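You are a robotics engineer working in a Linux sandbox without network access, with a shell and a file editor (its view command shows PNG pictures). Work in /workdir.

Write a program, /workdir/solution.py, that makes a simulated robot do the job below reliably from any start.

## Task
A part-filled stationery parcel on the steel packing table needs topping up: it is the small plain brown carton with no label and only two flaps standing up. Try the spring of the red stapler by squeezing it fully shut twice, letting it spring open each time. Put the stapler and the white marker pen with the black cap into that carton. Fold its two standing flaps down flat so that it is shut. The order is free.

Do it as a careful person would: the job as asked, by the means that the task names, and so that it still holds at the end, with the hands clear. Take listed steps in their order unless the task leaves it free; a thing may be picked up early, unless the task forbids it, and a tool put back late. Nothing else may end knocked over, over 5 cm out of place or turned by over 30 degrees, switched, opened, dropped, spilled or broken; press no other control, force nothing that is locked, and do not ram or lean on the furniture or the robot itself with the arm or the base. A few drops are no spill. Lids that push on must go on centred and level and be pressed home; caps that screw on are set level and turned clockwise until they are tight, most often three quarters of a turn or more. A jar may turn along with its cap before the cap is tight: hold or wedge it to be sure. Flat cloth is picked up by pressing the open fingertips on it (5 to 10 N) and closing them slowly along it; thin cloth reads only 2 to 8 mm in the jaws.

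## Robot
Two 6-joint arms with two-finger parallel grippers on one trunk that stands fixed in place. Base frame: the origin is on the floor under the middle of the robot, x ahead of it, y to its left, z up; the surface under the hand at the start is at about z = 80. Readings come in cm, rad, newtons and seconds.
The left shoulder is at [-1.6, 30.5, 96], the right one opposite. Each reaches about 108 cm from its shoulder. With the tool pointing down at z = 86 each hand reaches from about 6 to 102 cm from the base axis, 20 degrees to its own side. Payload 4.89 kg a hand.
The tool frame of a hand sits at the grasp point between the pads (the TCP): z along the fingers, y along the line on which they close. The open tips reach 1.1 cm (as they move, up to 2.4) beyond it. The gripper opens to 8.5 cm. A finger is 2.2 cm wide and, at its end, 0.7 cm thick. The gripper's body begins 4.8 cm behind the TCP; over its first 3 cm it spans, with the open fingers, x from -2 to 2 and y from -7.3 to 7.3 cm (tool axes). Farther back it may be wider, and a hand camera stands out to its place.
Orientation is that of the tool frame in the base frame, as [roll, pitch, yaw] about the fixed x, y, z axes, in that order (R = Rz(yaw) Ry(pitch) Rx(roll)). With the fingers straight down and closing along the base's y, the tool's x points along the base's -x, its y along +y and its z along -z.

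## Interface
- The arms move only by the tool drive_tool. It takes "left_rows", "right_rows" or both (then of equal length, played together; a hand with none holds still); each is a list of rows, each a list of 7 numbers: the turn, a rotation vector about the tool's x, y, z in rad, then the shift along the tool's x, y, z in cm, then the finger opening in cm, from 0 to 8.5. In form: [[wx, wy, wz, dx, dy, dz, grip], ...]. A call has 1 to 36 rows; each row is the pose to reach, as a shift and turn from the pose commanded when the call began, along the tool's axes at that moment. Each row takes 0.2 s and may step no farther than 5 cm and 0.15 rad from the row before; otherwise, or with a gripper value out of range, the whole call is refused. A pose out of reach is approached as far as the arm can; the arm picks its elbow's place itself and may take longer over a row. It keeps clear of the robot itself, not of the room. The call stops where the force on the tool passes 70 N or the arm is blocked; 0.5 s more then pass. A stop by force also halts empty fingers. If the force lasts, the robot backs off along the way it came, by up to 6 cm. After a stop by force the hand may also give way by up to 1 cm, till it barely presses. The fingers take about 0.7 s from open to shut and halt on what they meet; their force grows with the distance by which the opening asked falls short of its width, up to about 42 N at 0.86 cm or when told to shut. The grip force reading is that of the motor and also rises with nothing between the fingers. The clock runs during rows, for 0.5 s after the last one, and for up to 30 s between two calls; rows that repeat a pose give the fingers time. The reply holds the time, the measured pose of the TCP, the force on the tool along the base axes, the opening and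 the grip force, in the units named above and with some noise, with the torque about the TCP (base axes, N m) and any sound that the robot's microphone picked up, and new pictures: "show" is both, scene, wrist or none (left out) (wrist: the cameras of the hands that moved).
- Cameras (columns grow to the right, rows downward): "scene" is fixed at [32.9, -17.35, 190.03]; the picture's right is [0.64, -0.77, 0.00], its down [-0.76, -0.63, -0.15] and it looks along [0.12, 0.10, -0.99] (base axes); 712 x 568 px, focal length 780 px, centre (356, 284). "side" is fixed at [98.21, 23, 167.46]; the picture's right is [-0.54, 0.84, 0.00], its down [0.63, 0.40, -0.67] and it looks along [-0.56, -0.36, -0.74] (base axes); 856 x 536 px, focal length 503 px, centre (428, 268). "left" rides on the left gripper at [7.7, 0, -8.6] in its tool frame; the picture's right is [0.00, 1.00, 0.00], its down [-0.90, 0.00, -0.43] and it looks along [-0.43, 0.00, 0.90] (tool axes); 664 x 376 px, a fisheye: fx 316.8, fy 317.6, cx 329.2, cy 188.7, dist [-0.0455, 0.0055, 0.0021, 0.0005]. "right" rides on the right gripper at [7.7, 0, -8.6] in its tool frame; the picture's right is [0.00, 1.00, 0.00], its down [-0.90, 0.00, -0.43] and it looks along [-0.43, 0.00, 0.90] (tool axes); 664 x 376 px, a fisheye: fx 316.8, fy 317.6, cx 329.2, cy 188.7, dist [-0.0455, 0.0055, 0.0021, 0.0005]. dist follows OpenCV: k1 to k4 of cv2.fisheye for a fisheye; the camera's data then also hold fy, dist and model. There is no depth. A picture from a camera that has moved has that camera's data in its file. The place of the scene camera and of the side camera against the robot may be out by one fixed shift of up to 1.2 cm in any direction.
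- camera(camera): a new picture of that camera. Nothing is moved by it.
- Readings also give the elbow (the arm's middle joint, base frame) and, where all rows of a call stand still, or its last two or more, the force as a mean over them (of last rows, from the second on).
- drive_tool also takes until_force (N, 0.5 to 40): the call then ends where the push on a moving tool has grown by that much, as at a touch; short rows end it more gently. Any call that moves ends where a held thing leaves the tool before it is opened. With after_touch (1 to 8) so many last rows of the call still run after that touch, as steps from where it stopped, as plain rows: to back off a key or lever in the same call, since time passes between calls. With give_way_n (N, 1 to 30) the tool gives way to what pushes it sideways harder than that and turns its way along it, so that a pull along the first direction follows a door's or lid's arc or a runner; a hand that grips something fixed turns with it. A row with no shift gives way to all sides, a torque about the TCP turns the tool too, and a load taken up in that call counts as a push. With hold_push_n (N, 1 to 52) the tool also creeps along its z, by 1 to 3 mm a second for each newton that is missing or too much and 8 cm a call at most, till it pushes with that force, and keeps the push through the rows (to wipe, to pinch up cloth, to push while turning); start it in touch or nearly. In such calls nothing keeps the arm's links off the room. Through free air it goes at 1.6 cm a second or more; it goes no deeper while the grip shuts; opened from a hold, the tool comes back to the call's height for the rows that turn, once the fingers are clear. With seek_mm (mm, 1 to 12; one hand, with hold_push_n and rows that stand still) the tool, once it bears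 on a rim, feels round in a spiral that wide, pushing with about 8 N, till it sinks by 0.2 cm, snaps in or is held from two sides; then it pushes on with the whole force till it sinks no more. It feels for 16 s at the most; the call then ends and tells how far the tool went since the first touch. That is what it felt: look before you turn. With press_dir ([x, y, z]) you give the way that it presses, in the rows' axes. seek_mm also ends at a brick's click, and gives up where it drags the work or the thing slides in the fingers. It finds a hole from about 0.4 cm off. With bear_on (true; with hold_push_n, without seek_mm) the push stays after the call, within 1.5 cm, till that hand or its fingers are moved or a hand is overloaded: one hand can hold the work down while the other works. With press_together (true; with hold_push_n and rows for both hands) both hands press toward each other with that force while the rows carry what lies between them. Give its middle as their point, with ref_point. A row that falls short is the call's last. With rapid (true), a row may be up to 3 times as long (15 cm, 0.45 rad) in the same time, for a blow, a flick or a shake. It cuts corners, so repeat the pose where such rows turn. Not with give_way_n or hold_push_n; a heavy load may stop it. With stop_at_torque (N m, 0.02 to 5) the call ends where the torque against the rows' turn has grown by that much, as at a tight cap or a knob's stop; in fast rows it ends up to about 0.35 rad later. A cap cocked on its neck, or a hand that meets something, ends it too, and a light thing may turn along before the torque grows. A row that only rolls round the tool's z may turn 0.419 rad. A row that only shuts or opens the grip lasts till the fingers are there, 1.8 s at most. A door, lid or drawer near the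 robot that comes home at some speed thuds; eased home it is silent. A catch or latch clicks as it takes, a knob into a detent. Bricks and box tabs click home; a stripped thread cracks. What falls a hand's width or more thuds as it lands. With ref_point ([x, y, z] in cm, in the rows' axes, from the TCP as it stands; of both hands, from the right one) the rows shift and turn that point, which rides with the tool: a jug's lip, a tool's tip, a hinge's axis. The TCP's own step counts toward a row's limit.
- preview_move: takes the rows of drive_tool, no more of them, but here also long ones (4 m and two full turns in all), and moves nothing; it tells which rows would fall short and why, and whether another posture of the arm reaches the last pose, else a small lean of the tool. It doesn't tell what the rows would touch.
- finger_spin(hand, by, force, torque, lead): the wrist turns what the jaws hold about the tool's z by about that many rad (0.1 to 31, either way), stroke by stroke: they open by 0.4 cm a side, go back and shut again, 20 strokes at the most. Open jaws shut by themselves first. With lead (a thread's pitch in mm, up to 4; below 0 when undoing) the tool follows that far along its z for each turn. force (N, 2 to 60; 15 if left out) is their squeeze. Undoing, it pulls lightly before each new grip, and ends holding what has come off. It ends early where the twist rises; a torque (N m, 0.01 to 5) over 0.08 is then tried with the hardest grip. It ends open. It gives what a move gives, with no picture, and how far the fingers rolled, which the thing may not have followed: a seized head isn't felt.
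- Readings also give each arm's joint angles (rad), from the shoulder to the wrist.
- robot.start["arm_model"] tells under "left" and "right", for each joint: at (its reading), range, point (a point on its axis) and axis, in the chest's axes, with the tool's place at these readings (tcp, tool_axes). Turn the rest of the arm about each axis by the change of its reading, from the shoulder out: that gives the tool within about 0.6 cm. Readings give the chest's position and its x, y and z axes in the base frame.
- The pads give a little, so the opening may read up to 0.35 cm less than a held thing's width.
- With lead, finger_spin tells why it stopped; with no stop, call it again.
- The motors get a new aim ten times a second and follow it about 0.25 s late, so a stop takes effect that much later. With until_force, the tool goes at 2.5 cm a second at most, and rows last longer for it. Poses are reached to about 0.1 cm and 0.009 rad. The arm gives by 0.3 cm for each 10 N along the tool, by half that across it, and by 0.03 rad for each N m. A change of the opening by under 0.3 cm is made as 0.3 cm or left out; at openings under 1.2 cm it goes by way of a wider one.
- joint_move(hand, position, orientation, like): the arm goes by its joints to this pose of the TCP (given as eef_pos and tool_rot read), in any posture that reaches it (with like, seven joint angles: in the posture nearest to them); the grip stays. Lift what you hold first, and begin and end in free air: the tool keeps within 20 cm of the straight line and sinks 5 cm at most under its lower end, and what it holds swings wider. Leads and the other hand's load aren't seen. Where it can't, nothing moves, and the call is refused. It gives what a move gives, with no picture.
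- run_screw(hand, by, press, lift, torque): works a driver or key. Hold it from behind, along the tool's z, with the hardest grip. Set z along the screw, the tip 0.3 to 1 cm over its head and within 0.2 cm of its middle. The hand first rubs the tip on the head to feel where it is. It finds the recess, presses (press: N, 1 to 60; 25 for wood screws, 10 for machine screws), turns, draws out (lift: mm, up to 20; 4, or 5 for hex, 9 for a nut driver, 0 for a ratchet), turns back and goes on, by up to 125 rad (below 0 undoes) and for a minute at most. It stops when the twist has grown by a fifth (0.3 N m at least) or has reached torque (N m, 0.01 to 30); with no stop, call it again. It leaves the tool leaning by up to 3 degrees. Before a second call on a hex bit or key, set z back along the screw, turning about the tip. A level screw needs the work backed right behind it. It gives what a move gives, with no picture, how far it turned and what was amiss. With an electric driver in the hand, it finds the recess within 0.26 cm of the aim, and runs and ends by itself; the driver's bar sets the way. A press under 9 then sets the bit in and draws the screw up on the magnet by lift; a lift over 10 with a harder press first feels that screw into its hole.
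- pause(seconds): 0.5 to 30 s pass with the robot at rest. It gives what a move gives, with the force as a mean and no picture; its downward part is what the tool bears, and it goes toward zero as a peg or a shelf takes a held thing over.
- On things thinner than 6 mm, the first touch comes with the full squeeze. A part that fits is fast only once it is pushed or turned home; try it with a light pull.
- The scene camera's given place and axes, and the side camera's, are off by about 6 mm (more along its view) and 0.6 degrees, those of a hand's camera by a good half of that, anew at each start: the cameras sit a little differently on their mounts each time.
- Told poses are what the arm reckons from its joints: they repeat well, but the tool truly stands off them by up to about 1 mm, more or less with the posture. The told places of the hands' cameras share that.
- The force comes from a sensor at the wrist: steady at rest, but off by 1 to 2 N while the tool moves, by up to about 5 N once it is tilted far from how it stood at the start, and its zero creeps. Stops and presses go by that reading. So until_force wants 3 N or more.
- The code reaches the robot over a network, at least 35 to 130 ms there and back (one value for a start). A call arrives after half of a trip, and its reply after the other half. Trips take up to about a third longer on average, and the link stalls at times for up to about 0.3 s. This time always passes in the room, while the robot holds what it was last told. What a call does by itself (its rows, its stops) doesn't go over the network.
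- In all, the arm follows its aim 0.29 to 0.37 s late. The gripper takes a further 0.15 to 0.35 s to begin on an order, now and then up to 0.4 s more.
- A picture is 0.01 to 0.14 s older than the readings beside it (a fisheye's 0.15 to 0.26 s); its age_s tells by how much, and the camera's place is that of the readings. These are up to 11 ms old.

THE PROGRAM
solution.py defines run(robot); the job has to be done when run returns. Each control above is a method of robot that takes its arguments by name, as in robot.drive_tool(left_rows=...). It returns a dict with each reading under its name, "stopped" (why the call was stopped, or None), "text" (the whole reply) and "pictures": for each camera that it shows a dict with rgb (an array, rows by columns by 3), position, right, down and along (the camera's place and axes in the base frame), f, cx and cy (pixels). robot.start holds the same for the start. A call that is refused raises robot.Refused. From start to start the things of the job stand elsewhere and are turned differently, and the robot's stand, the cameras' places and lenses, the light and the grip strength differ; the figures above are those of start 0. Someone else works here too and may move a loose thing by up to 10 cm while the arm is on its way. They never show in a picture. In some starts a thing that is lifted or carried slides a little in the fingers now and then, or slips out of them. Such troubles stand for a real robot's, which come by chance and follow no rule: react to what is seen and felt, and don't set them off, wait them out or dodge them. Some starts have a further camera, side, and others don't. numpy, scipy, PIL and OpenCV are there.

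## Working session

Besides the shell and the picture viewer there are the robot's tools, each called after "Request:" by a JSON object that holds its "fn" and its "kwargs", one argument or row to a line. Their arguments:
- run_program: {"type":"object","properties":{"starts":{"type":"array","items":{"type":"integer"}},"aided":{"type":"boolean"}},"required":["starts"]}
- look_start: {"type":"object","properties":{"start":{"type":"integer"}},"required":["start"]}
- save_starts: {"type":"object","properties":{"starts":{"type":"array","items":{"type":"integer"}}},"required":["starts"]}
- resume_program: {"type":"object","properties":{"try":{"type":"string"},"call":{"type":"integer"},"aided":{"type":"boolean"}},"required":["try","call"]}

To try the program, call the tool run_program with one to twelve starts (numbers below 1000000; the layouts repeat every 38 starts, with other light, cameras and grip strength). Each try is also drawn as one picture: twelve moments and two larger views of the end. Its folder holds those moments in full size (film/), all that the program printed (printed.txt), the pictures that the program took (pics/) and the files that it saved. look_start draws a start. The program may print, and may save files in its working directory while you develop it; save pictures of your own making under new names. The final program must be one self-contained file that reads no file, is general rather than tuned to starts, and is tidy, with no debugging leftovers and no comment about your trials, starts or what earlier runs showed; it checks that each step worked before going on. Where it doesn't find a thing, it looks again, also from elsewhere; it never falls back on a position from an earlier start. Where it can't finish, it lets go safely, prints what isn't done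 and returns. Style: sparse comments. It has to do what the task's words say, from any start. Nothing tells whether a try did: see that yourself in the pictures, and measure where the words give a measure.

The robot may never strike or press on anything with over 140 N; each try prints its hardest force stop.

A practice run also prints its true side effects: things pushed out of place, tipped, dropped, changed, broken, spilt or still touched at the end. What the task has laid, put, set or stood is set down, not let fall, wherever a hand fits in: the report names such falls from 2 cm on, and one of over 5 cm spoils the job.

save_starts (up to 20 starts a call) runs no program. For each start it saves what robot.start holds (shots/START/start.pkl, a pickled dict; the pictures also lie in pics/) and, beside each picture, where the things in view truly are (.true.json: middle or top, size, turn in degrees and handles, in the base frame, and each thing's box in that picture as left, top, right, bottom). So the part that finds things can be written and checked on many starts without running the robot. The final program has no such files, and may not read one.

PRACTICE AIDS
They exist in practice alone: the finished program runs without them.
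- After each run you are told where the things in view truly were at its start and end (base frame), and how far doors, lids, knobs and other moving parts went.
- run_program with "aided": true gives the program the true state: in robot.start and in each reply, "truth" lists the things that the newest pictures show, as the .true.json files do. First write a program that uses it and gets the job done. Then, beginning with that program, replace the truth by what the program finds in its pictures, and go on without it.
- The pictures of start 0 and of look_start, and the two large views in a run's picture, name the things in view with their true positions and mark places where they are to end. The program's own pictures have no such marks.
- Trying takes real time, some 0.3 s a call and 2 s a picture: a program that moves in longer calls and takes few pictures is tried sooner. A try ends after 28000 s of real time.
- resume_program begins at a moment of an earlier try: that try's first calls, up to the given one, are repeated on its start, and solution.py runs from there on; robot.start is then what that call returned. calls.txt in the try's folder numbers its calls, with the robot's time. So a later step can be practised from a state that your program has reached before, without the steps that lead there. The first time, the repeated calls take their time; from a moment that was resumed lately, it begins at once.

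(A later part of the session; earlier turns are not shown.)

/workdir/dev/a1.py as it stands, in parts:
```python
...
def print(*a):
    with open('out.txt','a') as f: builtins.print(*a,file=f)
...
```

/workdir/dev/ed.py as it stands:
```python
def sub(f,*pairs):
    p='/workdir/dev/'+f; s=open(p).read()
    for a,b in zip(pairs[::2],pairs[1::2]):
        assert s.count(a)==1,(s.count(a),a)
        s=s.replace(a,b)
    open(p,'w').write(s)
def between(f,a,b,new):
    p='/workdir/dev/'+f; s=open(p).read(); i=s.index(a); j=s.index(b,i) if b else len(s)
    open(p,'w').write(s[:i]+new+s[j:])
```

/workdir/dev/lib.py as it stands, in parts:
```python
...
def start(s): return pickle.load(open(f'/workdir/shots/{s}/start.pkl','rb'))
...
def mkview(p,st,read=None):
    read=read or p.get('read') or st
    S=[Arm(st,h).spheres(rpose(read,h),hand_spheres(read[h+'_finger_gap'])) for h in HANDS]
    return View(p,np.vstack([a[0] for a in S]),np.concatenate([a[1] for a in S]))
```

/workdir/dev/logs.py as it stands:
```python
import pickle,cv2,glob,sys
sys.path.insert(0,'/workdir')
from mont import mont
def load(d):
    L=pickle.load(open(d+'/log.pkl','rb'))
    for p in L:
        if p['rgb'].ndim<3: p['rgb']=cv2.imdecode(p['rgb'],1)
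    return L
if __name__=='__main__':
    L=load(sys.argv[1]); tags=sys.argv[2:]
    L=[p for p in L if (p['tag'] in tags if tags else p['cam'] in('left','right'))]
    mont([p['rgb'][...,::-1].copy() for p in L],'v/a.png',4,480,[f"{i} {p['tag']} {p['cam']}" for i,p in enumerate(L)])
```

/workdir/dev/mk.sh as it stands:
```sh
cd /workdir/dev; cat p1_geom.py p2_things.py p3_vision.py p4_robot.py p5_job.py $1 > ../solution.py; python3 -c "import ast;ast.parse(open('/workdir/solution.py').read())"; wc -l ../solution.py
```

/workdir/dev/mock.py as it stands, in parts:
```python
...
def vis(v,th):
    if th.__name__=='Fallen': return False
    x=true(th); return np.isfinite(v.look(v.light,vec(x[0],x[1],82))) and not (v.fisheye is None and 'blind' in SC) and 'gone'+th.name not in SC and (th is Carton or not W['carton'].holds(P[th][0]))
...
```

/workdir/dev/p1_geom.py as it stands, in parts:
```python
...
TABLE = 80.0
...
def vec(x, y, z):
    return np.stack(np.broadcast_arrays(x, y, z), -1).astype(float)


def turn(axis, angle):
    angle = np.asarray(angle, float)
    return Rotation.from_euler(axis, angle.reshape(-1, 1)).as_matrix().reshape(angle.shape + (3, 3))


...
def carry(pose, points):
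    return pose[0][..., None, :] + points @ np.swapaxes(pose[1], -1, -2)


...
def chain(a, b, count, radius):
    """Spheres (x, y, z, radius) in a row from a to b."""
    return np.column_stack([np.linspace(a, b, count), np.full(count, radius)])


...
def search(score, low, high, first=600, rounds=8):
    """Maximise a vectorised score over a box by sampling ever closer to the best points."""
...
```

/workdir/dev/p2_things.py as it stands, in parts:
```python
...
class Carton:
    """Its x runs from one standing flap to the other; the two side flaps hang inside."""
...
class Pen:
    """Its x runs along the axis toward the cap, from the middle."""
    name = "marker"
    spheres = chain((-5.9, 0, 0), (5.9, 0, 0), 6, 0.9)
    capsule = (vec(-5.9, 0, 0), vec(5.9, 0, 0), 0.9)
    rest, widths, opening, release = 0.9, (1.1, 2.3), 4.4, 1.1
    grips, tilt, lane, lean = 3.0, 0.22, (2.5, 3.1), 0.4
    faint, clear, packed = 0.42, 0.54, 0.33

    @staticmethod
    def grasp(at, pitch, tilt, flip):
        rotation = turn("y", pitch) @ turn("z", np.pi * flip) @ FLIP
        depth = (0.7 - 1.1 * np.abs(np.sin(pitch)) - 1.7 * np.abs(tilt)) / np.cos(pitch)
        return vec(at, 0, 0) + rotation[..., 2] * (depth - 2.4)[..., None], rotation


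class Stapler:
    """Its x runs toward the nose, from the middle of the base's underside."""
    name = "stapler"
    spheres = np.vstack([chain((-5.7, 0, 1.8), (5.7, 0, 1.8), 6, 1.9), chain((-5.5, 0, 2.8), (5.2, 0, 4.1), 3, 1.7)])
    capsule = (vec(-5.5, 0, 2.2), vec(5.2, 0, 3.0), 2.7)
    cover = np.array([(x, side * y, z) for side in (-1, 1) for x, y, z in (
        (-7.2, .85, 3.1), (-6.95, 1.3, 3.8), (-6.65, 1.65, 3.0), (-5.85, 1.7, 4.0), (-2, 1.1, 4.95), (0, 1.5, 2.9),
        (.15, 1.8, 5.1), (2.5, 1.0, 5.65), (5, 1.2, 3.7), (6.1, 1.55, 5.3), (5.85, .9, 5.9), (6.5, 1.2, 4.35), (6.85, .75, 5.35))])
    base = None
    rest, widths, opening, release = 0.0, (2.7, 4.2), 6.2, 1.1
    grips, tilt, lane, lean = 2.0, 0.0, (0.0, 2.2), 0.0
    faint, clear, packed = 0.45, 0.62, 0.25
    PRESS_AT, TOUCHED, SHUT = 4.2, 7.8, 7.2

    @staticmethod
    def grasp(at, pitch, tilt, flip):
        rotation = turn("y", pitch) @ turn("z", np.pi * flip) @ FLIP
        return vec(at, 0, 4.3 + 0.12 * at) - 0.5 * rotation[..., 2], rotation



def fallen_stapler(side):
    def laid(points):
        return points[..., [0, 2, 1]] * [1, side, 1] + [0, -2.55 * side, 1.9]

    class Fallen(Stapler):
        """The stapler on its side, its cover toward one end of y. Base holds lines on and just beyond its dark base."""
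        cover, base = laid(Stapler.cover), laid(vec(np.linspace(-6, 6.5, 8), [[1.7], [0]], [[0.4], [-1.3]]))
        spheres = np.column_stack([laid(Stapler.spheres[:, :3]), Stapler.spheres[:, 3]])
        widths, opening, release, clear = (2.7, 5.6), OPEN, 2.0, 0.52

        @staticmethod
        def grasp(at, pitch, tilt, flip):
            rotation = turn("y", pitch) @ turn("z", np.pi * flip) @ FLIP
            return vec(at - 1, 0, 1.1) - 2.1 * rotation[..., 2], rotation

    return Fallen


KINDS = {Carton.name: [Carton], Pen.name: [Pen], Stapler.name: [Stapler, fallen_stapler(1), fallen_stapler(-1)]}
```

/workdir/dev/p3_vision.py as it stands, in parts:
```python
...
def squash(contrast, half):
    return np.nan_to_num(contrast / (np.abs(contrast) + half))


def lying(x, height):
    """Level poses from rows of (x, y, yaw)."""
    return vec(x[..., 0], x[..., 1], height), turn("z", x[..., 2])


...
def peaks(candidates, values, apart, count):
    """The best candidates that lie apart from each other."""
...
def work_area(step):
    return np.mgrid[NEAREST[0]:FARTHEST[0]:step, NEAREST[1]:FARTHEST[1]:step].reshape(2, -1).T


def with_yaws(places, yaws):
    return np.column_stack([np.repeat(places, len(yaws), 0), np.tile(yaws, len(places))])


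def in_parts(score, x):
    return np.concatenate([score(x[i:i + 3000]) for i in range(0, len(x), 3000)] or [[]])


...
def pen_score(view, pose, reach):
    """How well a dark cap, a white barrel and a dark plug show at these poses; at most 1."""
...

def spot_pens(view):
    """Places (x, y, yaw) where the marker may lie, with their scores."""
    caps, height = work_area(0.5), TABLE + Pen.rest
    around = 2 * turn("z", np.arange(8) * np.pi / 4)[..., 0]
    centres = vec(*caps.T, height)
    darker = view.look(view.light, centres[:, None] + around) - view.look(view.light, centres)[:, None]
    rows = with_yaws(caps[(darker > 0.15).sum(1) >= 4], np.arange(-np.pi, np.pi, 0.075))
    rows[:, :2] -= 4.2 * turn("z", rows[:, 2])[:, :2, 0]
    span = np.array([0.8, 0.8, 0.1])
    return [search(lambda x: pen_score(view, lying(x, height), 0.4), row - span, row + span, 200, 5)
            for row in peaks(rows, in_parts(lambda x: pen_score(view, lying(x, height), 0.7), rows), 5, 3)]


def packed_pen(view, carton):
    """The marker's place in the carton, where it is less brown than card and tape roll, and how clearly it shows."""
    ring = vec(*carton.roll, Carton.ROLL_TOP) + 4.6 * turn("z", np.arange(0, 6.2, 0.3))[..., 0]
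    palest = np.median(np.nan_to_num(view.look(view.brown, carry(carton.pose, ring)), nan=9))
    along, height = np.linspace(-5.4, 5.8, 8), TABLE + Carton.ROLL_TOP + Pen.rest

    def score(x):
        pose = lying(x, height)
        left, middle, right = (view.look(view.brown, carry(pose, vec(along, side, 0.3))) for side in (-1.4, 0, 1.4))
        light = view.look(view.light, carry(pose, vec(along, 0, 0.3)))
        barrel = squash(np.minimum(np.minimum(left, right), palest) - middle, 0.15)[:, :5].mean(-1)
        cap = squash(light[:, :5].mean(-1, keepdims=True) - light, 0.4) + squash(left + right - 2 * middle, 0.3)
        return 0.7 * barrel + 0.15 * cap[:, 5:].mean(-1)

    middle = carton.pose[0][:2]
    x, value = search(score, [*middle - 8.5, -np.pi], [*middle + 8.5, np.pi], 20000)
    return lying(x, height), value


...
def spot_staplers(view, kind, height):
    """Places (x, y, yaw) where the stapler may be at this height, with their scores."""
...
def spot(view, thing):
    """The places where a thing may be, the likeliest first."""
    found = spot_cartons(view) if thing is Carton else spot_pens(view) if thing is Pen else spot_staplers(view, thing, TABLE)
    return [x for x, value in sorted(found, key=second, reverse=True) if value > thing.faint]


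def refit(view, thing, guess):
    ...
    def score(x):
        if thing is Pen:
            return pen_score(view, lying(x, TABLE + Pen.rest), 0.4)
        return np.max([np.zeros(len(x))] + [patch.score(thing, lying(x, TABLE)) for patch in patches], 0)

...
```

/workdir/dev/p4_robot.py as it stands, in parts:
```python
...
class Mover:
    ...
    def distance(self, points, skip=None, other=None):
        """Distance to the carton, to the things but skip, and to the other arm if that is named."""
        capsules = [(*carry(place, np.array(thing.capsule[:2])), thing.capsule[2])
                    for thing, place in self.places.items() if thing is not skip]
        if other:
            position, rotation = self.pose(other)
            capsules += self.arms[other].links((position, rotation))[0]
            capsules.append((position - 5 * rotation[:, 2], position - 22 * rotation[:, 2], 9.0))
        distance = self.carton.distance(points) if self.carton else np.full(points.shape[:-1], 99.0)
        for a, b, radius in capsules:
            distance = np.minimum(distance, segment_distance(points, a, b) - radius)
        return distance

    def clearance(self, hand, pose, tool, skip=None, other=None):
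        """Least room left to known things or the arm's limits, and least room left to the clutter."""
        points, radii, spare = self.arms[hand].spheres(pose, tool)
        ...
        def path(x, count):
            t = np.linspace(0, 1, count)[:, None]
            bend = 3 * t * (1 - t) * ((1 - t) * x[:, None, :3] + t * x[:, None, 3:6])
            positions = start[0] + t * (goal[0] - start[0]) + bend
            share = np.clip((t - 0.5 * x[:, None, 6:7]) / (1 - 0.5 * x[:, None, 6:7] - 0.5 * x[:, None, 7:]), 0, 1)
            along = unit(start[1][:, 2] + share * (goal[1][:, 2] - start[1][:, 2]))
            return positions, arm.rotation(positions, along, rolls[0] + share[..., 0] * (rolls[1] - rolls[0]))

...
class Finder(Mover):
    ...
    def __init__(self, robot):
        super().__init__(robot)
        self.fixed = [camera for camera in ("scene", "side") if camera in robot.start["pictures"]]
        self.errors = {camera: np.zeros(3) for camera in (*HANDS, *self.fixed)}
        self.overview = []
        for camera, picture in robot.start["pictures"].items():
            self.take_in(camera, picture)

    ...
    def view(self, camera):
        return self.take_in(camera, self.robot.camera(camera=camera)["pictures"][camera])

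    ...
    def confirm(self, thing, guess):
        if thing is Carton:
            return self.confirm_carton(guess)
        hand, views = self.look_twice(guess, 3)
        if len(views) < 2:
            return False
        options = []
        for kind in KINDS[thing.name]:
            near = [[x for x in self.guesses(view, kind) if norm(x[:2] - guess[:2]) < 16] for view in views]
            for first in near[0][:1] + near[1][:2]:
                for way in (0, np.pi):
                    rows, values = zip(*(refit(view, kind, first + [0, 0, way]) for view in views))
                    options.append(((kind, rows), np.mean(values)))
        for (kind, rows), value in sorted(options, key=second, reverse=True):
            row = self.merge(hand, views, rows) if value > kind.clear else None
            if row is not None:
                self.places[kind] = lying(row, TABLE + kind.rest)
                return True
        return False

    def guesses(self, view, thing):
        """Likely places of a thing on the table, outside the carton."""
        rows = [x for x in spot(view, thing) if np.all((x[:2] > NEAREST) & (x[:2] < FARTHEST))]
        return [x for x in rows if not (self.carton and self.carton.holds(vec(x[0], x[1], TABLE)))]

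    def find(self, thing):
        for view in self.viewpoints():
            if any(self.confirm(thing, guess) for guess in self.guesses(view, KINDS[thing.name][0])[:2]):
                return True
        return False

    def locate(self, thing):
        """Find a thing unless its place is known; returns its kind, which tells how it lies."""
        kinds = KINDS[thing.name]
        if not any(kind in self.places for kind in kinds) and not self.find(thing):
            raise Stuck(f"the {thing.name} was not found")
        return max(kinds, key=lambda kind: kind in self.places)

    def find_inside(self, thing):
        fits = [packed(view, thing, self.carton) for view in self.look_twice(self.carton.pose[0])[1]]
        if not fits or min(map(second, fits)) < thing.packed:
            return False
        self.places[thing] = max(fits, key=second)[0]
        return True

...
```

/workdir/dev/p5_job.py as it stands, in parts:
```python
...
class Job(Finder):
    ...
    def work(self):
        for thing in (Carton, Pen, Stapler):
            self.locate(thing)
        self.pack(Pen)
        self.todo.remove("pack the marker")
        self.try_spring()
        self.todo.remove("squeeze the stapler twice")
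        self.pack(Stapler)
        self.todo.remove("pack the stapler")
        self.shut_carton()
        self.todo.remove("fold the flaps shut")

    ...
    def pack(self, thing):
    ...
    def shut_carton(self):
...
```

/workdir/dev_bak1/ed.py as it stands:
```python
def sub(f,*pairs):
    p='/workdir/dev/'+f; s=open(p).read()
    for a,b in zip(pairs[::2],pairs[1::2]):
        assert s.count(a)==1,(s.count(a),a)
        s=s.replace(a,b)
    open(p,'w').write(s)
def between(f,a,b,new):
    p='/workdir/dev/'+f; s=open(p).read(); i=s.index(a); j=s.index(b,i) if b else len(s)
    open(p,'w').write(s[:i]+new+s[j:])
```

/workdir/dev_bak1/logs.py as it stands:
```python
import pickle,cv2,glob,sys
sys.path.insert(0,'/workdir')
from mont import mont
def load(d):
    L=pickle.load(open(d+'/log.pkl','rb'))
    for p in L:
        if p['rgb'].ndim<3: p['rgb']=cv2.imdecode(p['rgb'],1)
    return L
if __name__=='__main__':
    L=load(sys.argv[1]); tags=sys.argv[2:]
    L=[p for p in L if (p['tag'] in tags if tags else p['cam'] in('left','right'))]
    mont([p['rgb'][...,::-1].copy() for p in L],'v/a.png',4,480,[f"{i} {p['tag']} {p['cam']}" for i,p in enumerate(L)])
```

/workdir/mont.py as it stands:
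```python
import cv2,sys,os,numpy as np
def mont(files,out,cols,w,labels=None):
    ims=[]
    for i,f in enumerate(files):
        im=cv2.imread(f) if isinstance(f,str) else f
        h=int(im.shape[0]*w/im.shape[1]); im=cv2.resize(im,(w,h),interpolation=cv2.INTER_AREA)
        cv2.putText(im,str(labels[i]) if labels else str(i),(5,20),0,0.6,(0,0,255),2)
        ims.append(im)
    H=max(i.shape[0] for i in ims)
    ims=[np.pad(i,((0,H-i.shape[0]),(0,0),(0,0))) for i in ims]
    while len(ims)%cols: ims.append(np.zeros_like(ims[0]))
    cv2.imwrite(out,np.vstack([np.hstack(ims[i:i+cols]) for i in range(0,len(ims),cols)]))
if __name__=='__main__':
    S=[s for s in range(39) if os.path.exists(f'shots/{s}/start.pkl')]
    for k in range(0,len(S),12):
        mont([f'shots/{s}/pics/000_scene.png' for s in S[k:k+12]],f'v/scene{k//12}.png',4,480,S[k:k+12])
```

View /workdir/v/a.png

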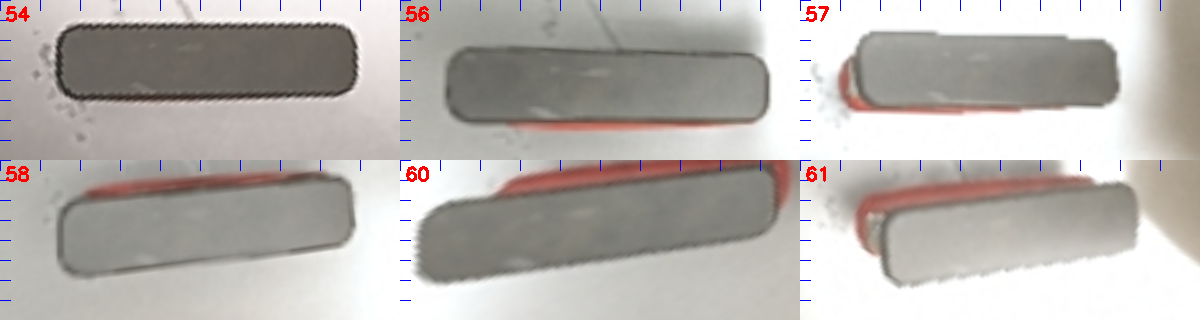

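```bash
cd /workdir; cp -r dev/p?_*.py dev_bak1/ ; python3 - <<'E'
import sys; sys.path.insert(0,'dev')
from ed import *
between('p2_things.py','\n\n\n\ndef fallen_stapler','def fallen_stapler','\n\n\n') if False else None
sub('p2_things.py','''rotation



def fallen_stapler''','''rotation


class Upturned(Stapler):
    """The stapler on its cover, its grey sole rising toward the nose."""
    spheres = np.vstack([chain((-5.6, 0, 2.8), (5.6, 0, 4.9), 6, 2.0), chain((-5, 0, 1.7), (5.5, 0, 1.7), 3, 1.7)])
    dark_spot, faint, clear = (0.0, 5.6, 3.5), 0.4, 0.5


def fallen_stapler''',
'''    faint, clear, packed = 0.42, 0.54, 0.33
''','''    dark_spot, faint, clear, packed = (4.2, 0.9, 2.0), 0.42, 0.54, 0.33
''',
'''KINDS = {Carton.name: [Carton], Pen.name: [Pen], Stapler.name: [Stapler, fallen_stapler(1), fallen_stapler(-1)]}''',
'''FALLEN = [Upturned, fallen_stapler(1), fallen_stapler(-1)]''')
between('p3_vision.py','def spot_pens(view):','def packed_pen','''def sole_score(view, pose, reach):
    """How well the sole of an upturned stapler shows at these poses; at most 1."""
    sides = carry((np.zeros(3), turn("z", np.arange(4) * np.pi / 2)), vec(1, np.linspace(-0.6, 0.6, 4), 0)).reshape(-1, 3)

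    def look(image, beyond):
        x, y = sides[:, 0] * (7.5 + beyond), sides[:, 1] * (1.85 + beyond)
        return view.look(image, carry(pose, vec(x, y, 5.55 + 0.18 * x))).reshape(-1, 4, 4)

    red = look(view.red, reach) - look(view.red, -reach)
    steps = np.fmax(squash(look(view.light, reach) - look(view.light, -reach), 0.08), squash(red - 0.1, 0.05)).mean(-1)
    flaws = np.clip(look(view.brown, -1).mean((1, 2)) - 0.2, 0, 1) + look(view.light, -1).std((1, 2))
    return 0.5 * (steps.mean(-1) + steps.min(-1)) - np.nan_to_num(flaws, nan=1)


def dark_score(view, thing, x, reach=0.4):
    return (pen_score if thing is Pen else sole_score)(view, lying(x, TABLE + thing.rest), reach)


def spot_dark(view, thing):
    """Places (x, y, yaw) of a thing with a dark spot (so far along it, so high, so wide), with their scores."""
    along, height, radius = thing.dark_spot
    spots, around = work_area(0.5), radius * turn("z", np.arange(8) * np.pi / 4)[..., 0]
    centres = vec(*spots.T, TABLE + height)
    darker = view.look(view.light, centres[:, None] + around) - view.look(view.light, centres)[:, None]
    rows = with_yaws(spots[(darker > 0.15).sum(1) >= 4], np.arange(-np.pi, np.pi, 0.075))
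    rows[:, :2] -= along * turn("z", rows[:, 2])[:, :2, 0]
    span = np.array([0.8, 0.8, 0.1])
    return [search(lambda x: dark_score(view, thing, x), row - span, row + span, 200, 5)
            for row in peaks(rows, in_parts(lambda x: dark_score(view, thing, x, 0.7), rows), 5, 3)]


''')
sub('p3_vision.py','''spot_pens(view) if thing is Pen else spot_staplers(view, thing, TABLE)''','''spot_dark(view, thing) if thing.dark_spot else spot_staplers(view, thing, TABLE)''',
'''        if thing is Pen:
            return pen_score(view, lying(x, TABLE + Pen.rest), 0.4)
''','''        if thing.dark_spot:
            return dark_score(view, thing, x)
''')
sub('p2_things.py','    base = None\n','    base = dark_spot = None\n')
sub('p4_robot.py','''        self.overview = []
        for camera, picture in''','''        self.overview, self.kinds = [], {thing.name: [thing] for thing in (Carton, Pen, Stapler)}
        for camera, picture in''','for kind in KINDS[thing.name]:','for kind in self.kinds[thing.name]:','kinds = KINDS[thing.name]','kinds = self.kinds[thing.name]',
'''            if any(self.confirm(thing, guess) for guess in self.guesses(view, KINDS[thing.name][0])[:2]):
''','''            if any(self.confirm(thing, guess) for kind in self.kinds[thing.name][:2] for guess in self.guesses(view, kind)[:2]):
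''')
sub('p5_job.py','''        self.pack(Stapler)
''','''        self.kinds[Stapler.name] += FALLEN
        self.pack(Stapler)
''')
sub('mock.py',"if th.__name__=='Fallen':","if th in FALLEN:")
E
cat > dev/v21.py <<'E'
import sys,glob,time; sys.path.insert(0,'/workdir/dev')
from lib import *
st=start(11); A=load('runs/013_start11'); Upturned.faint=-1
for i in range(53,65):
    v=mkview(A[i],st); t=time.time(); f=sorted(spot_dark(v,Upturned),key=second,reverse=True); print(i,A[i]['cam'],[(x.round(2).tolist(),round(s,2)) for x,s in f[:2]],'%.1fs'%(time.time()-t))
for r in sorted(glob.glob('runs/014*'))+['runs/012_start4','runs/012_start23']:
    s=int(r.split('start')[1]); st=start(s); o=[]
    for p in load(r)[::3]:
        v=mkview(p,st); f=sorted(spot_dark(v,Upturned),key=second,reverse=True)
        if f and f[0][1]>0.25: o.append('%s%s %s %.2f'%(p['tag'],p['cam'][:2],f[0][0][:2].round(),f[0][1]))
    print(r,o)
E
python3 dev/v21.py
```

```text
53 right [([22.89, 40.21, -1.31], 0.55), ([52.08, 27.29, 1.67], 0.53)] 3.2s
54 scene [([51.11, 27.36, 1.56], 0.87), ([20.65, 9.72, -1.96], 0.4)] 2.6s
55 side [([50.96, 28.12, -1.36], 0.75), ([27.78, 10.98, 1.28], 0.59)] 3.8s
56 left [([52.14, 26.81, 1.52], 0.67), ([23.3, 42.12, -1.25], 0.52)] 1.6s
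57 left [([51.41, 28.12, 1.51], 0.76), ([26.85, 23.78, 0.3], 0.45)] 2.4s
58 left [([51.2, 27.52, -1.73], 0.77), ([47.86, 11.06, -3.11], 0.39)] 2.6s
59 right [([52.1, 30.04, -1.76], 0.8), ([45.7, -37.2, 0.03], 0.32)] 2.1s
60 left [([50.85, 27.21, 1.57], 0.81), ([44.32, -34.29, 0.23], 0.3)] 1.8s
61 left [([51.55, 27.0, 1.58], 0.66), ([69.57, 76.15, -2.74], 0.36)] 1.3s
62 right [([70.8, -6.31, 1.93], 0.13), ([53.14, -13.32, -2.93], 0.11)] 1.3s
63 right [([20.47, -25.26, -1.48], 0.51), ([20.49, -14.94, -1.48], 0.51)] 2.6s
64 right [([51.98, 26.94, 1.64], 0.52), ([22.9, 39.48, -1.34], 0.51)] 3.0s
runs/014_start1 ['0sc [19. 16.] 0.56', '3ri [ 21. -28.] 0.49', '6le [22. 39.] 0.55', '12si [56. 22.] 0.61', '15le [ 63. -12.] 0.36', '18le [26. 19.] 0.47', '21le [28. 24.] 0.39', '24si [29. 17.] 0.53', '27le [26. 30.] 0.40']
runs/014_start12 ['0sc [20. 13.] 0.31', '3ri [ 22. -43.] 0.58', '6le [39.  4.] 0.32', '12le [23. 16.] 0.46', '15ri [28. 11.] 0.40', '18ri [ 21. -11.] 0.54']
runs/014_start14 ['0sc [36.  4.] 0.47', '3ri [ 22. -12.] 0.49', '6le [24. -2.] 0.28', '9le [37. 48.] 0.40', '12le [20. 38.] 0.56', '15le [42. 20.] 0.33', '18le [21. 38.] 0.63', '21le [50. 24.] 0.30', '24le [25. -8.] 0.46', '27le [38.  4.] 0.40', '30ri [ 22. -27.] 0.50']
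runs/014_start27 ['0sc [36. 11.] 0.29', '3ri [ 22. -40.] 0.59', '6le [50. -2.] 0.30', '9le [54. 25.] 0.27', '12le [38. 13.] 0.61', '18le [47. -0.] 0.27', '21ri [35.  0.] 0.35', '24ri [ 22. -39.] 0.50']
runs/014_start30 ['0sc [21.  4.] 0.42', '3ri [ 21. -42.] 0.53', '6le [21. 37.] 0.53', '12le [33. -3.] 0.43', '15ri [41. 25.] 0.33', '18le [33. 80.] 0.37', '21le [25. 30.] 0.28', '24ri [ 21. -41.] 0.53']
runs/014_start37 ['0sc [62.  8.] 0.58', '3le [21. 12.] 0.50', '6le [22. 50.] 0.56', '9le [59. 44.] 0.42', '12le [52. 24.] 0.33', '18le [21. 14.] 0.55']
runs/012_start4 ['0sc [47.  2.] 0.57', '3ri [ 22. -41.] 0.52', '6le [21. 11.] 0.39', '12sc [47.  2.] 0.57', '15ri [ 23. -38.] 0.56', '18sc [47.  2.] 0.57', '21ri [ 50. -23.] 0.50', '24ri [ 22. -44.] 0.52', '27le [ 27. -14.] 0.42', '30ri [ 26. -14.] 0.39', '33ri [ 26. -22.] 0.39', '36si [57.  1.] 0.62', '39ri [53. -5.] 0.35', '42ri [ 50. -41.] 0.48']
runs/012_start23 ['0sc [46.  8.] 0.34', '3ri [ 23. -40.] 0.59', '6le [21. 11.] 0.50', '9le [63. -4.] 0.36', '12le [58. -4.] 0.27', '15ri [47. 10.] 0.39', '18le [23. 41.] 0.51', '24ri [ 24. -39.] 0.52']
```

```bash
cd /workdir; python3 - <<'E'
import sys; sys.path.insert(0,'dev')
from ed import *
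between('p3_vision.py','    red = look(view.red, reach) - look','def dark_score','''    cover = squash(np.maximum(look(view.red, reach) - 0.1, 0), 0.04)
    steps = np.maximum(squash(look(view.light, reach) - look(view.light, -reach), 0.08), cover).mean(-1)
    tint = np.maximum(look(view.brown, -1) - 0.2, look(view.red, -1) - 0.1).mean((1, 2))
    flaws = np.nan_to_num(np.maximum(tint, 0) + look(view.light, -1).std((1, 2)), nan=1)
    return 0.4 * (steps.mean(-1) + steps.min(-1)) + 0.2 * cover.mean(-1).max(-1) - flaws


''')
sub('p3_vision.py','"""How well the sole of an upturned stapler shows at these poses; at most 1."""','"""How well a dark grey sole with some red cover beside it shows at these poses; at most 1."""')
sub('p2_things.py','(0.0, 5.6, 3.5), 0.4, 0.5','(0.0, 5.6, 3.5), 0.48, 0.55')
sub('v21.py','f[0][1]>0.25','f[0][1]>0.42')
E
python3 dev/v21.py
```

```text
53 right [([51.94, 26.49, -1.45], 0.48), ([22.88, 40.25, -1.32], 0.43)] 3.4s
54 scene [([51.1, 27.35, 1.56], 0.69), ([20.67, 9.69, -1.96], 0.27)] 2.9s
55 side [([50.92, 27.79, 1.56], 0.69), ([27.73, 10.96, 1.28], 0.47)] 4.1s
56 left [([51.97, 26.85, 1.42], 0.51), ([23.3, 42.12, -1.25], 0.41)] 1.7s
57 left [([51.34, 28.03, 1.52], 0.65), ([27.38, 22.07, -2.3], 0.35)] 2.6s
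58 left [([51.36, 27.64, -1.69], 0.74), ([47.86, 11.04, -3.12], 0.29)] 2.8s
59 right [([52.1, 30.05, -1.77], 0.64), ([46.2, -37.21, -3.21], 0.23)] 2.2s
60 left [([50.81, 27.21, 1.57], 0.78), ([46.36, 24.29, -1.67], 0.29)] 2.0s
61 left [([51.53, 27.02, 1.58], 0.63), ([69.79, 76.32, -2.78], 0.25)] 0.9s
62 right [([53.41, -13.35, -2.9], 0.05), ([70.73, -6.29, 1.91], 0.04)] 1.0s
63 right [([20.47, -14.94, -1.48], 0.41), ([20.48, -25.27, -1.48], 0.41)] 1.9s
64 right [([52.14, 26.32, -1.49], 0.47), ([22.92, 39.5, -1.35], 0.4)] 2.2s
runs/014_start1 ['0sc [ 19. -17.] 0.45', '6le [22. 39.] 0.44', '12si [56. 22.] 0.61', '21le [51. 22.] 0.51', '24si [53. 17.] 0.52']
runs/014_start12 ['0sc [41.  1.] 0.54', '3ri [ 22. -43.] 0.46', '18ri [ 22. -11.] 0.43']
runs/014_start14 ['12le [20. 40.] 0.46', '18le [38.  7.] 0.52', '24le [41. 10.] 0.47']
runs/014_start27 ['0sc [35. 10.] 0.44', '3ri [ 22. -40.] 0.47', '12le [38. 13.] 0.65', '21ri [35.  0.] 0.43']
runs/014_start30 ['0sc [48. 27.] 0.42', '3ri [ 21. -42.] 0.42', '15ri [41. 26.] 0.45']
runs/014_start37 ['0sc [ 20. -24.] 0.44', '3le [55. 45.] 0.43', '6le [22. 50.] 0.44', '9le [59. 44.] 0.55', '18le [21. 14.] 0.44']
runs/012_start4 ['3ri [46. -3.] 0.44', '15ri [ 23. -41.] 0.42', '30ri [ 42. -10.] 0.42', '36si [56.  1.] 0.50', '42ri [ 50. -41.] 0.46']
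runs/012_start23 ['0sc [45.  7.] 0.44', '3ri [ 23. -40.] 0.47', '6le [40.  8.] 0.45', '15ri [44.  2.] 0.46', '24ri [ 24. -39.] 0.43']
```

```bash
cd /workdir; python3 - <<'E'
import sys; sys.path.insert(0,'dev')
from ed import *
sub('p3_vision.py',"std((1, 2)), nan=1)","std((1, 2)))","0.4 * (steps.mean(-1) + steps.min(-1))","0.4 * (steps.mean(-1) + np.sort(steps)[:, 1])")
sub('p2_things.py','(0.0, 5.6, 3.5), 0.48, 0.55','(0.0, 5.6, 3.5), 0.52, 0.58')
sub('p4_robot.py',"in sorted(options, key=second, reverse=True):","in sorted(options, key=lambda option: (option[0][0] is Upturned, -option[1])):")
sub('v21.py','f[0][1]>0.42','f[0][1]>0.52','[::3]','[::5]')
E
python3 dev/v21.py; cat dev/drop.py; grep -n "" runs/013_start11/calls.txt | sed -n '150,175p' | cut -c1-110
```

```text
53 right [([52.07, 26.17, -1.55], 0.72), ([22.81, 40.41, -1.32], 0.51)] 1.9s
54 scene [([50.86, 27.33, 1.54], 0.7), ([86.76, -47.12, 2.93], 0.34)] 1.6s
55 side [([51.11, 28.0, 1.54], 0.72), ([93.7, -3.8, -1.97], 0.62)] 2.7s
56 left [([51.94, 26.89, 1.55], 0.61), ([23.33, 39.21, 1.49], 0.57)] 0.9s
57 left [([51.36, 27.98, 1.54], 0.66), ([27.05, 24.3, 0.38], 0.43)] 1.5s
58 left [([51.37, 27.53, -1.69], 0.77), ([76.71, 60.46, 1.91], 0.35)] 1.5s
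59 right [([52.04, 30.13, -1.76], 0.64), ([84.51, -63.09, 1.7], 0.33)] 1.4s
60 left [([50.95, 27.24, 1.58], 0.79), ([44.17, -35.73, 0.3], 0.38)] 1.2s
61 left [([51.54, 27.03, 1.59], 0.65), ([71.28, -0.76, 1.7], 0.32)] 0.9s
62 right [([71.57, -3.02, 1.52], 0.29), ([50.79, -13.38, -0.07], 0.28)] 0.8s
63 right [([20.39, -35.64, -1.5], 0.49), ([20.42, -29.74, -1.47], 0.43)] 1.7s
64 right [([52.08, 26.1, -1.57], 0.72), ([22.82, 37.15, 1.5], 0.48)] 1.9s
runs/014_start1 ['0sc [25.  5.] 0.54', '5ri [ 23. -18.] 0.59', '20le [51. 22.] 0.66', '30le [ 48. -28.] 0.68']
runs/014_start12 ['0sc [41.  1.] 0.58', '5le [41.  2.] 0.79', '15ri [40.  5.] 0.68']
runs/014_start14 ['5le [22. 39.] 0.57', '15le [44. 13.] 0.63', '20le [45. 11.] 0.54', '25le [45.  8.] 0.72', '30ri [ 22. -38.] 0.55']
runs/014_start27 ['5le [36. 12.] 0.67', '20ri [32. 12.] 0.57', '25ri [23. 22.] 0.53']
runs/014_start30 ['5le [52. 29.] 0.53', '15ri [48. 30.] 0.80', '20le [29. 21.] 0.62', '25ri [23. 26.] 0.53']
runs/014_start37 ['0sc [21. 47.] 0.58', '5le [25. 47.] 0.55', '15le [55. 51.] 0.55']
runs/012_start4 ['5ri [ 23. -38.] 0.53', '10ri [ 22. -42.] 0.61', '15ri [ 23. -38.] 0.53', '25ri [46. -4.] 0.54', '30ri [48. -8.] 0.64', '40ri [57. -1.] 0.80']
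runs/012_start23 ['10ri [ 23. -39.] 0.56', '15ri [48.  7.] 0.65', '20ri [42.  6.] 0.55']

# DEV: let the load fall on the way to the carton
DROPS = {'stapler': 2, 'marker': 3}
TIP = False
FRACTION = (0.3, 0.62)
_rng = np.random.default_rng()
_armed = [False]
_travel = Job.travel
def _travel2(s, hand, goal):
    _armed[0] = bool(s.held[hand]) and DROPS[s.held[hand][0].name] > 0
    try: return _travel(s, hand, goal)
    finally: _armed[0] = False
Job.travel = _travel2
_drive = Rec.drive_tool
def _drive2(s, **k):
    if not _armed[0]: return _drive(s, **k)
    h = 'left' if 'left_rows' in k else 'right'
    DROPS[_job[0].held[h][0].name] -= 1; _armed[0] = False
    rows = k[h + '_rows']; n = max(1, int(len(rows) * _rng.uniform(*FRACTION)))
    rows = [list(r) for r in rows[:n + 3]]
    if TIP and _job[0].held[h][0].name == 'stapler':
        p, R = _job[0].pose(h); away = (p - _job[0].carton.pose[0]) * [1, 1, 0]; away = unit(unit(away) - [0.7, 0, 0])
        sign = np.sign(R[:, 1] @ away); rows = [[sign * 0.1 * i, 0, 0, 0, 0, 0, 0] for i in [*range(1, 10), 9, 9, 9, 9, 9]]; n = 11
    for r in rows[n - 1:]: r[6] = _job[0].gap(h) + 0.5
    r = _drive(s, **{h + '_rows': rows})
    log('DROP at', r[h + '_eef_pos'], n, len(k[h + '_rows']))
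    r = dict(_drive(s, **{h + '_rows': [[0] * 7] * 6})); r['stopped'] = 'left'
    return r
Rec.drive_tool = _drive2
150:150 416.4 s pause
151:151 418.7 s drive_tool
152:152 419.9 s pause
153:153 421.1 s drive_tool
154:154 422.3 s pause
155:155 425.3 s drive_tool
156:156 426.4 s drive_tool
157:157 427.7 s pause
158:158 430.1 s drive_tool
159:159 431.3 s pause
160:160 433.6 s drive_tool
161:161 440.6 s drive_tool
162:162 440.8 s camera
163:163 445.1 s drive_tool
164:164 445.2 s camera
165:165 448.6 s drive_tool
166:166 451.2 s drive_tool
167:167 453.9 s drive_tool
168:168 459.0 s drive_tool
169:169 461.5 s drive_tool
170:170 465.9 s drive_tool
171:171 470.9 s drive_tool
172:172 471.0 s camera
173:173 474.8 s drive_tool
174:174 478.6 s drive_tool
175:175 478.7 s camera
```

```bash
cd /workdir; python3 - <<'E'
import sys; sys.path.insert(0,'dev')
from ed import *
sub('p3_vision.py',"0.4 * (steps.mean(-1) + np.sort(steps)[:, 1]) + 0.2 *","0.3 * (steps.mean(-1) + np.sort(steps)[:, 1]) + 0.4 *")
sub('p2_things.py','(0.0, 5.6, 3.5), 0.52, 0.58','(0.0, 5.6, 3.5), 0.45, 0.52')
sub('v21.py','f[0][1]>0.52','f[0][1]>0.44 and f[0][0][0]<30')
E
python3 dev/v21.py
cat > dev/late.py <<'E'

# DEV: begin with the stapler's packing
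def _work(s):
    s.locate(Carton); s.find_inside(Pen); s.kinds[Stapler.name] += FALLEN; s.pack(Stapler); s.shut_carton(); s.todo = []
Job.work = _work
E
sh dev/mk.sh "trace.py late.py"
```

```text
53 right [([52.05, 26.43, -1.57], 0.74), ([22.58, 36.56, 1.43], 0.37)] 2.2s
54 scene [([50.85, 27.33, 1.53], 0.52), ([86.76, -47.12, 2.93], 0.26)] 1.7s
55 side [([93.38, -3.75, -1.92], 0.7), ([51.58, 27.86, 1.44], 0.66)] 2.5s
56 left [([51.97, 26.92, 1.54], 0.53), ([23.33, 39.22, 1.5], 0.42)] 1.0s
57 left [([51.34, 27.97, 1.54], 0.57), ([27.04, 24.29, 0.39], 0.31)] 1.6s
58 left [([51.37, 27.59, -1.69], 0.75), ([76.72, 60.47, 1.9], 0.26)] 1.6s
59 right [([52.04, 30.13, -1.75], 0.48), ([84.51, -63.09, 1.7], 0.25)] 1.4s
60 left [([50.94, 26.79, 1.55], 0.77), ([46.23, 24.3, -1.67], 0.41)] 1.3s
61 left [([51.48, 27.04, 1.58], 0.62), ([48.68, 19.73, -2.14], 0.26)] 1.0s
62 right [([71.57, -3.02, 1.52], 0.22), ([50.79, -13.38, -0.07], 0.21)] 0.8s
63 right [([20.39, -35.71, -1.51], 0.36), ([20.43, -29.64, -1.47], 0.32)] 1.8s
64 right [([52.05, 26.1, -1.58], 0.74), ([52.03, 30.27, -1.61], 0.46)] 2.1s
runs/014_start1 []
runs/014_start12 []
runs/014_start14 []
runs/014_start27 ['20ri [27.  8.] 0.66']
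runs/014_start30 ['20le [29. 21.] 0.64']
runs/014_start37 []
runs/012_start4 ['10ri [ 22. -42.] 0.45']
runs/012_start23 []
1330 ../solution.py
```

Request:
{"fn": "resume_program", "kwargs": {
  "try": "013_start11",
  "call": 172,
  "aided": true
}}

```text
start 11: the program ran to its end; ended at 680 s after 70 calls; force stops 0; side effects: stapler was dropped, not set down; stapler was let fall 28 cm into its place; picture: runs/015_start11/film.png
truly, at the start (base frame, cm): stapler arm middle [60.8, 22.1, 84.1], turned to -0.0 degrees (shut 0.0, open 9.0); stapler middle [60.8, 22.0, 81.6], turned 110.0 degrees; plain parcel carton top [50.7, -0.4, 80.6], turned -86.0 degrees; marker pen middle [66.8, 38.5, 80.9], turned -143.0 degrees; plain parcel carton front flap middle [41.2, -1.1, 104.8], turned to 1.7 degrees (shut 90.0, open -10.0); plain parcel carton back flap middle [60.0, 0.3, 104.8], turned to 3.4 degrees (shut 90.0, open -10.0); plain parcel carton right flap middle [51.4, -8.9, 95.6], turned to 168.0 degrees (shut 90.0, open -10.0); plain parcel carton left flap middle [50.0, 8.1, 95.6], turned to 168.0 degrees (shut 90.0, open -10.0); long parcel carton left flap middle [48.2, -38.9, 104.9], turned to 1.4 degrees (shut 90.0, open -10.0); plain parcel carton middle [50.7, -0.4, 90.1], turned -86.0 degrees; brown tape roll middle [50.7, -0.4, 83.1], turned -90.0 degrees; long parcel carton front flap middle [37.8, -48.5, 104.7], turned to -10.0 degrees (shut 90.0, open -10.0)
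truly, at the end (base frame, cm): stapler arm middle [52.2, 27.9, 81.5], turned to -0.0 degrees (shut 0.0, open 9.0); stapler middle [51.9, 27.7, 84.0], turned -91.0 degrees; plain parcel carton top [50.7, -0.4, 80.6], turned -86.0 degrees; marker pen middle [52.9, 1.6, 86.4], turned 145.0 degrees; plain parcel carton front flap middle [41.2, -1.1, 104.8], turned to 1.7 degrees (shut 90.0, open -10.0); plain parcel carton back flap middle [60.0, 0.3, 104.8], turned to 3.4 degrees (shut 90.0, open -10.0); long parcel carton front flap middle [37.8, -48.5, 104.7], turned to -10.0 degrees (shut 90.0, open -10.0); long parcel carton right flap middle [49.6, -56.4, 104.9], turned to 0.0 degrees (shut 90.0, open -10.0); long parcel carton left flap middle [48.2, -38.9, 104.9], turned to 1.4 degrees (shut 90.0, open -10.0); long parcel carton back flap middle [59.7, -46.7, 104.8], turned to -7.0 degrees (shut 90.0, open -10.0); long parcel carton middle [48.9, -47.6, 90.1], turned -85.0 degrees
truly, parts that move: stapler arm turns from 0 (shut) to 9 (open) degrees: -0 at the start, -0 to 9 on the way, -0 at the end; plain parcel carton front flap turns from 90 (shut) to -10 (open) degrees: 1.7 at the start, 1.7 to 1.7 on the way, 1.7 at the end; plain parcel carton back flap turns from 90 (shut) to -10 (open) degrees: 3.4 at the start, 3.4 to 3.4 on the way, 3.4 at the end; plain parcel carton right flap turns from 90 (shut) to -10 (open) degrees: 168 at the start, 168 to 168 on the way, 168 at the end; plain parcel carton left flap turns from 90 (shut) to -10 (open) degrees: 168 at the start, 168 to 168 on the way, 168 at the end; long parcel carton left flap turns from 90 (shut) to -10 (open) degrees: 1.4 at the start, 1.4 to 1.4 on the way, 1.4 at the end; long parcel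 carton front flap turns from 90 (shut) to -10 (open) degrees: -10 at the start, -10 to -10 on the way, -10 at the end; long parcel carton right flap turns from 90 (shut) to -10 (open) degrees: 0 at the start, 0 to 0 on the way, 0 at the end
Trouble: the carton was not found
Not done: squeeze the stapler twice, pack the marker, pack the stapler, fold the flaps shut
```

```bash
cd /workdir; cut -c1-150 runs/015_start11/out.txt | head -50; python3 dev/logs.py runs/015_start11
```

```text
> find carton t=471
 pic 0 left [45.05, 24.99, 125.08]
 > confirm carton [ 47.84 -22.86  -1.53] t=480
  pic 1 right [47.97, -23.88, 124.03]
  pic 2 right [47.69, -21.87, 124.03]
  fit_carton [ 47.84 -22.86  -1.53] 7 1.57 = ([ 41.04 -19.91  -3.14] 0.03 0.20)
  fit_carton [ 47.84 -22.86  -1.53] 7 1.57 = ([ 43.85 -27.87  -3.11] 0.09 -0.02)
 < confirm False
 > confirm carton [73.91 78.79  1.13] t=501
  pic 3 left [66.18, 75.87, 123.92]
  pic 4 left [67.58, 74.17, 123.95]
  fit_carton [73.91 78.79  1.13] 7 1.57 = ([70.61 72.91  0.02] 0.17 0.07)
  fit_carton [73.91 78.79  1.13] 7 1.57 = ([79.23 71.83  1.64] 0.11 0.06)
 < confirm False
 pic 5 right [45.01, -24.99, 124.91]
 > confirm carton [ 48.33 -49.34   0.11] t=531
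  pic 6 right [48.81, -48.44, 127.0]
  pic 7 right [47.83, -50.21, 127.03]
  fit_carton [ 48.33 -49.34   0.11] 7 1.57 = ([ 47.87 -46.9    0.07] 0.53 0.15)
  fit_carton [ 48.33 -49.34   0.11] 7 1.57 = ([ 50.14 -48.66   0.09] 0.47 0.04)
 < confirm False
 > confirm carton [ 48.98 -65.06  -1.33] t=546
  pic 8 right [48.29, -65.73, 126.99]
  pic 9 right [49.67, -64.28, 126.96]
  fit_carton [ 48.98 -65.06  -1.33] 7 1.57 = ([ 56.45 -65.57   0.06] 0.09 0.05)
  fit_carton [ 48.98 -65.06  -1.33] 7 1.57 = ([ 49.62 -64.28   0.04] 0.15 0.02)
 < confirm False
 pic 10 left [35.82, -5.0, 124.92]
 > confirm carton [83.4  14.5  -0.05] t=570
  pic 11 left [72.25, 19.62, 123.9]
  pic 12 left [71.91, 17.56, 123.98]
  fit_carton [83.4  14.5  -0.05] 7 1.57 = ([84.26 10.61 -1.63] 0.32 0.05)
  fit_carton [83.4  14.5  -0.05] 7 1.57 = ([83.9  16.94  1.45] 0.12 0.09)
 < confirm False
 > confirm carton [86.95 31.45 -1.67] t=585
  pic 13 left [75.16, 31.97, 123.97]
  pic 14 left [74.95, 34.01, 123.93]
  fit_carton [86.95 31.45 -1.67] 7 1.57 = ([85.76 25.22 -1.49] 0.13 0.05)
  fit_carton [86.95 31.45 -1.67] 7 1.57 = ([83.62 26.66 -3.25] 0.18 -0.00)
 < confirm False
 pic 15 left [40.04, 51.99, 124.94]
 > confirm carton [90.9  20.01 -0.71] t=606
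  pic 16 left [71.59, 26.1, 127.15]
  pic 17 left [71.45, 24.07, 126.94]
  fit_carton [90.9  20.01 -0.71] 7 1.57 = ([97.13 13.2  -0.09] 0.37 0.06)
  fit_carton [90.9  20.01 -0.71] 7 1.57 = ([95.97 24.24 -0.17] 0.15 0.09)
 < confirm False
 > confirm carton [80.92 27.5   0.33] t=622
  pic 18 left [71.17, 28.4, 127.0]
  pic 19 left [71.0, 30.33, 126.95]
```

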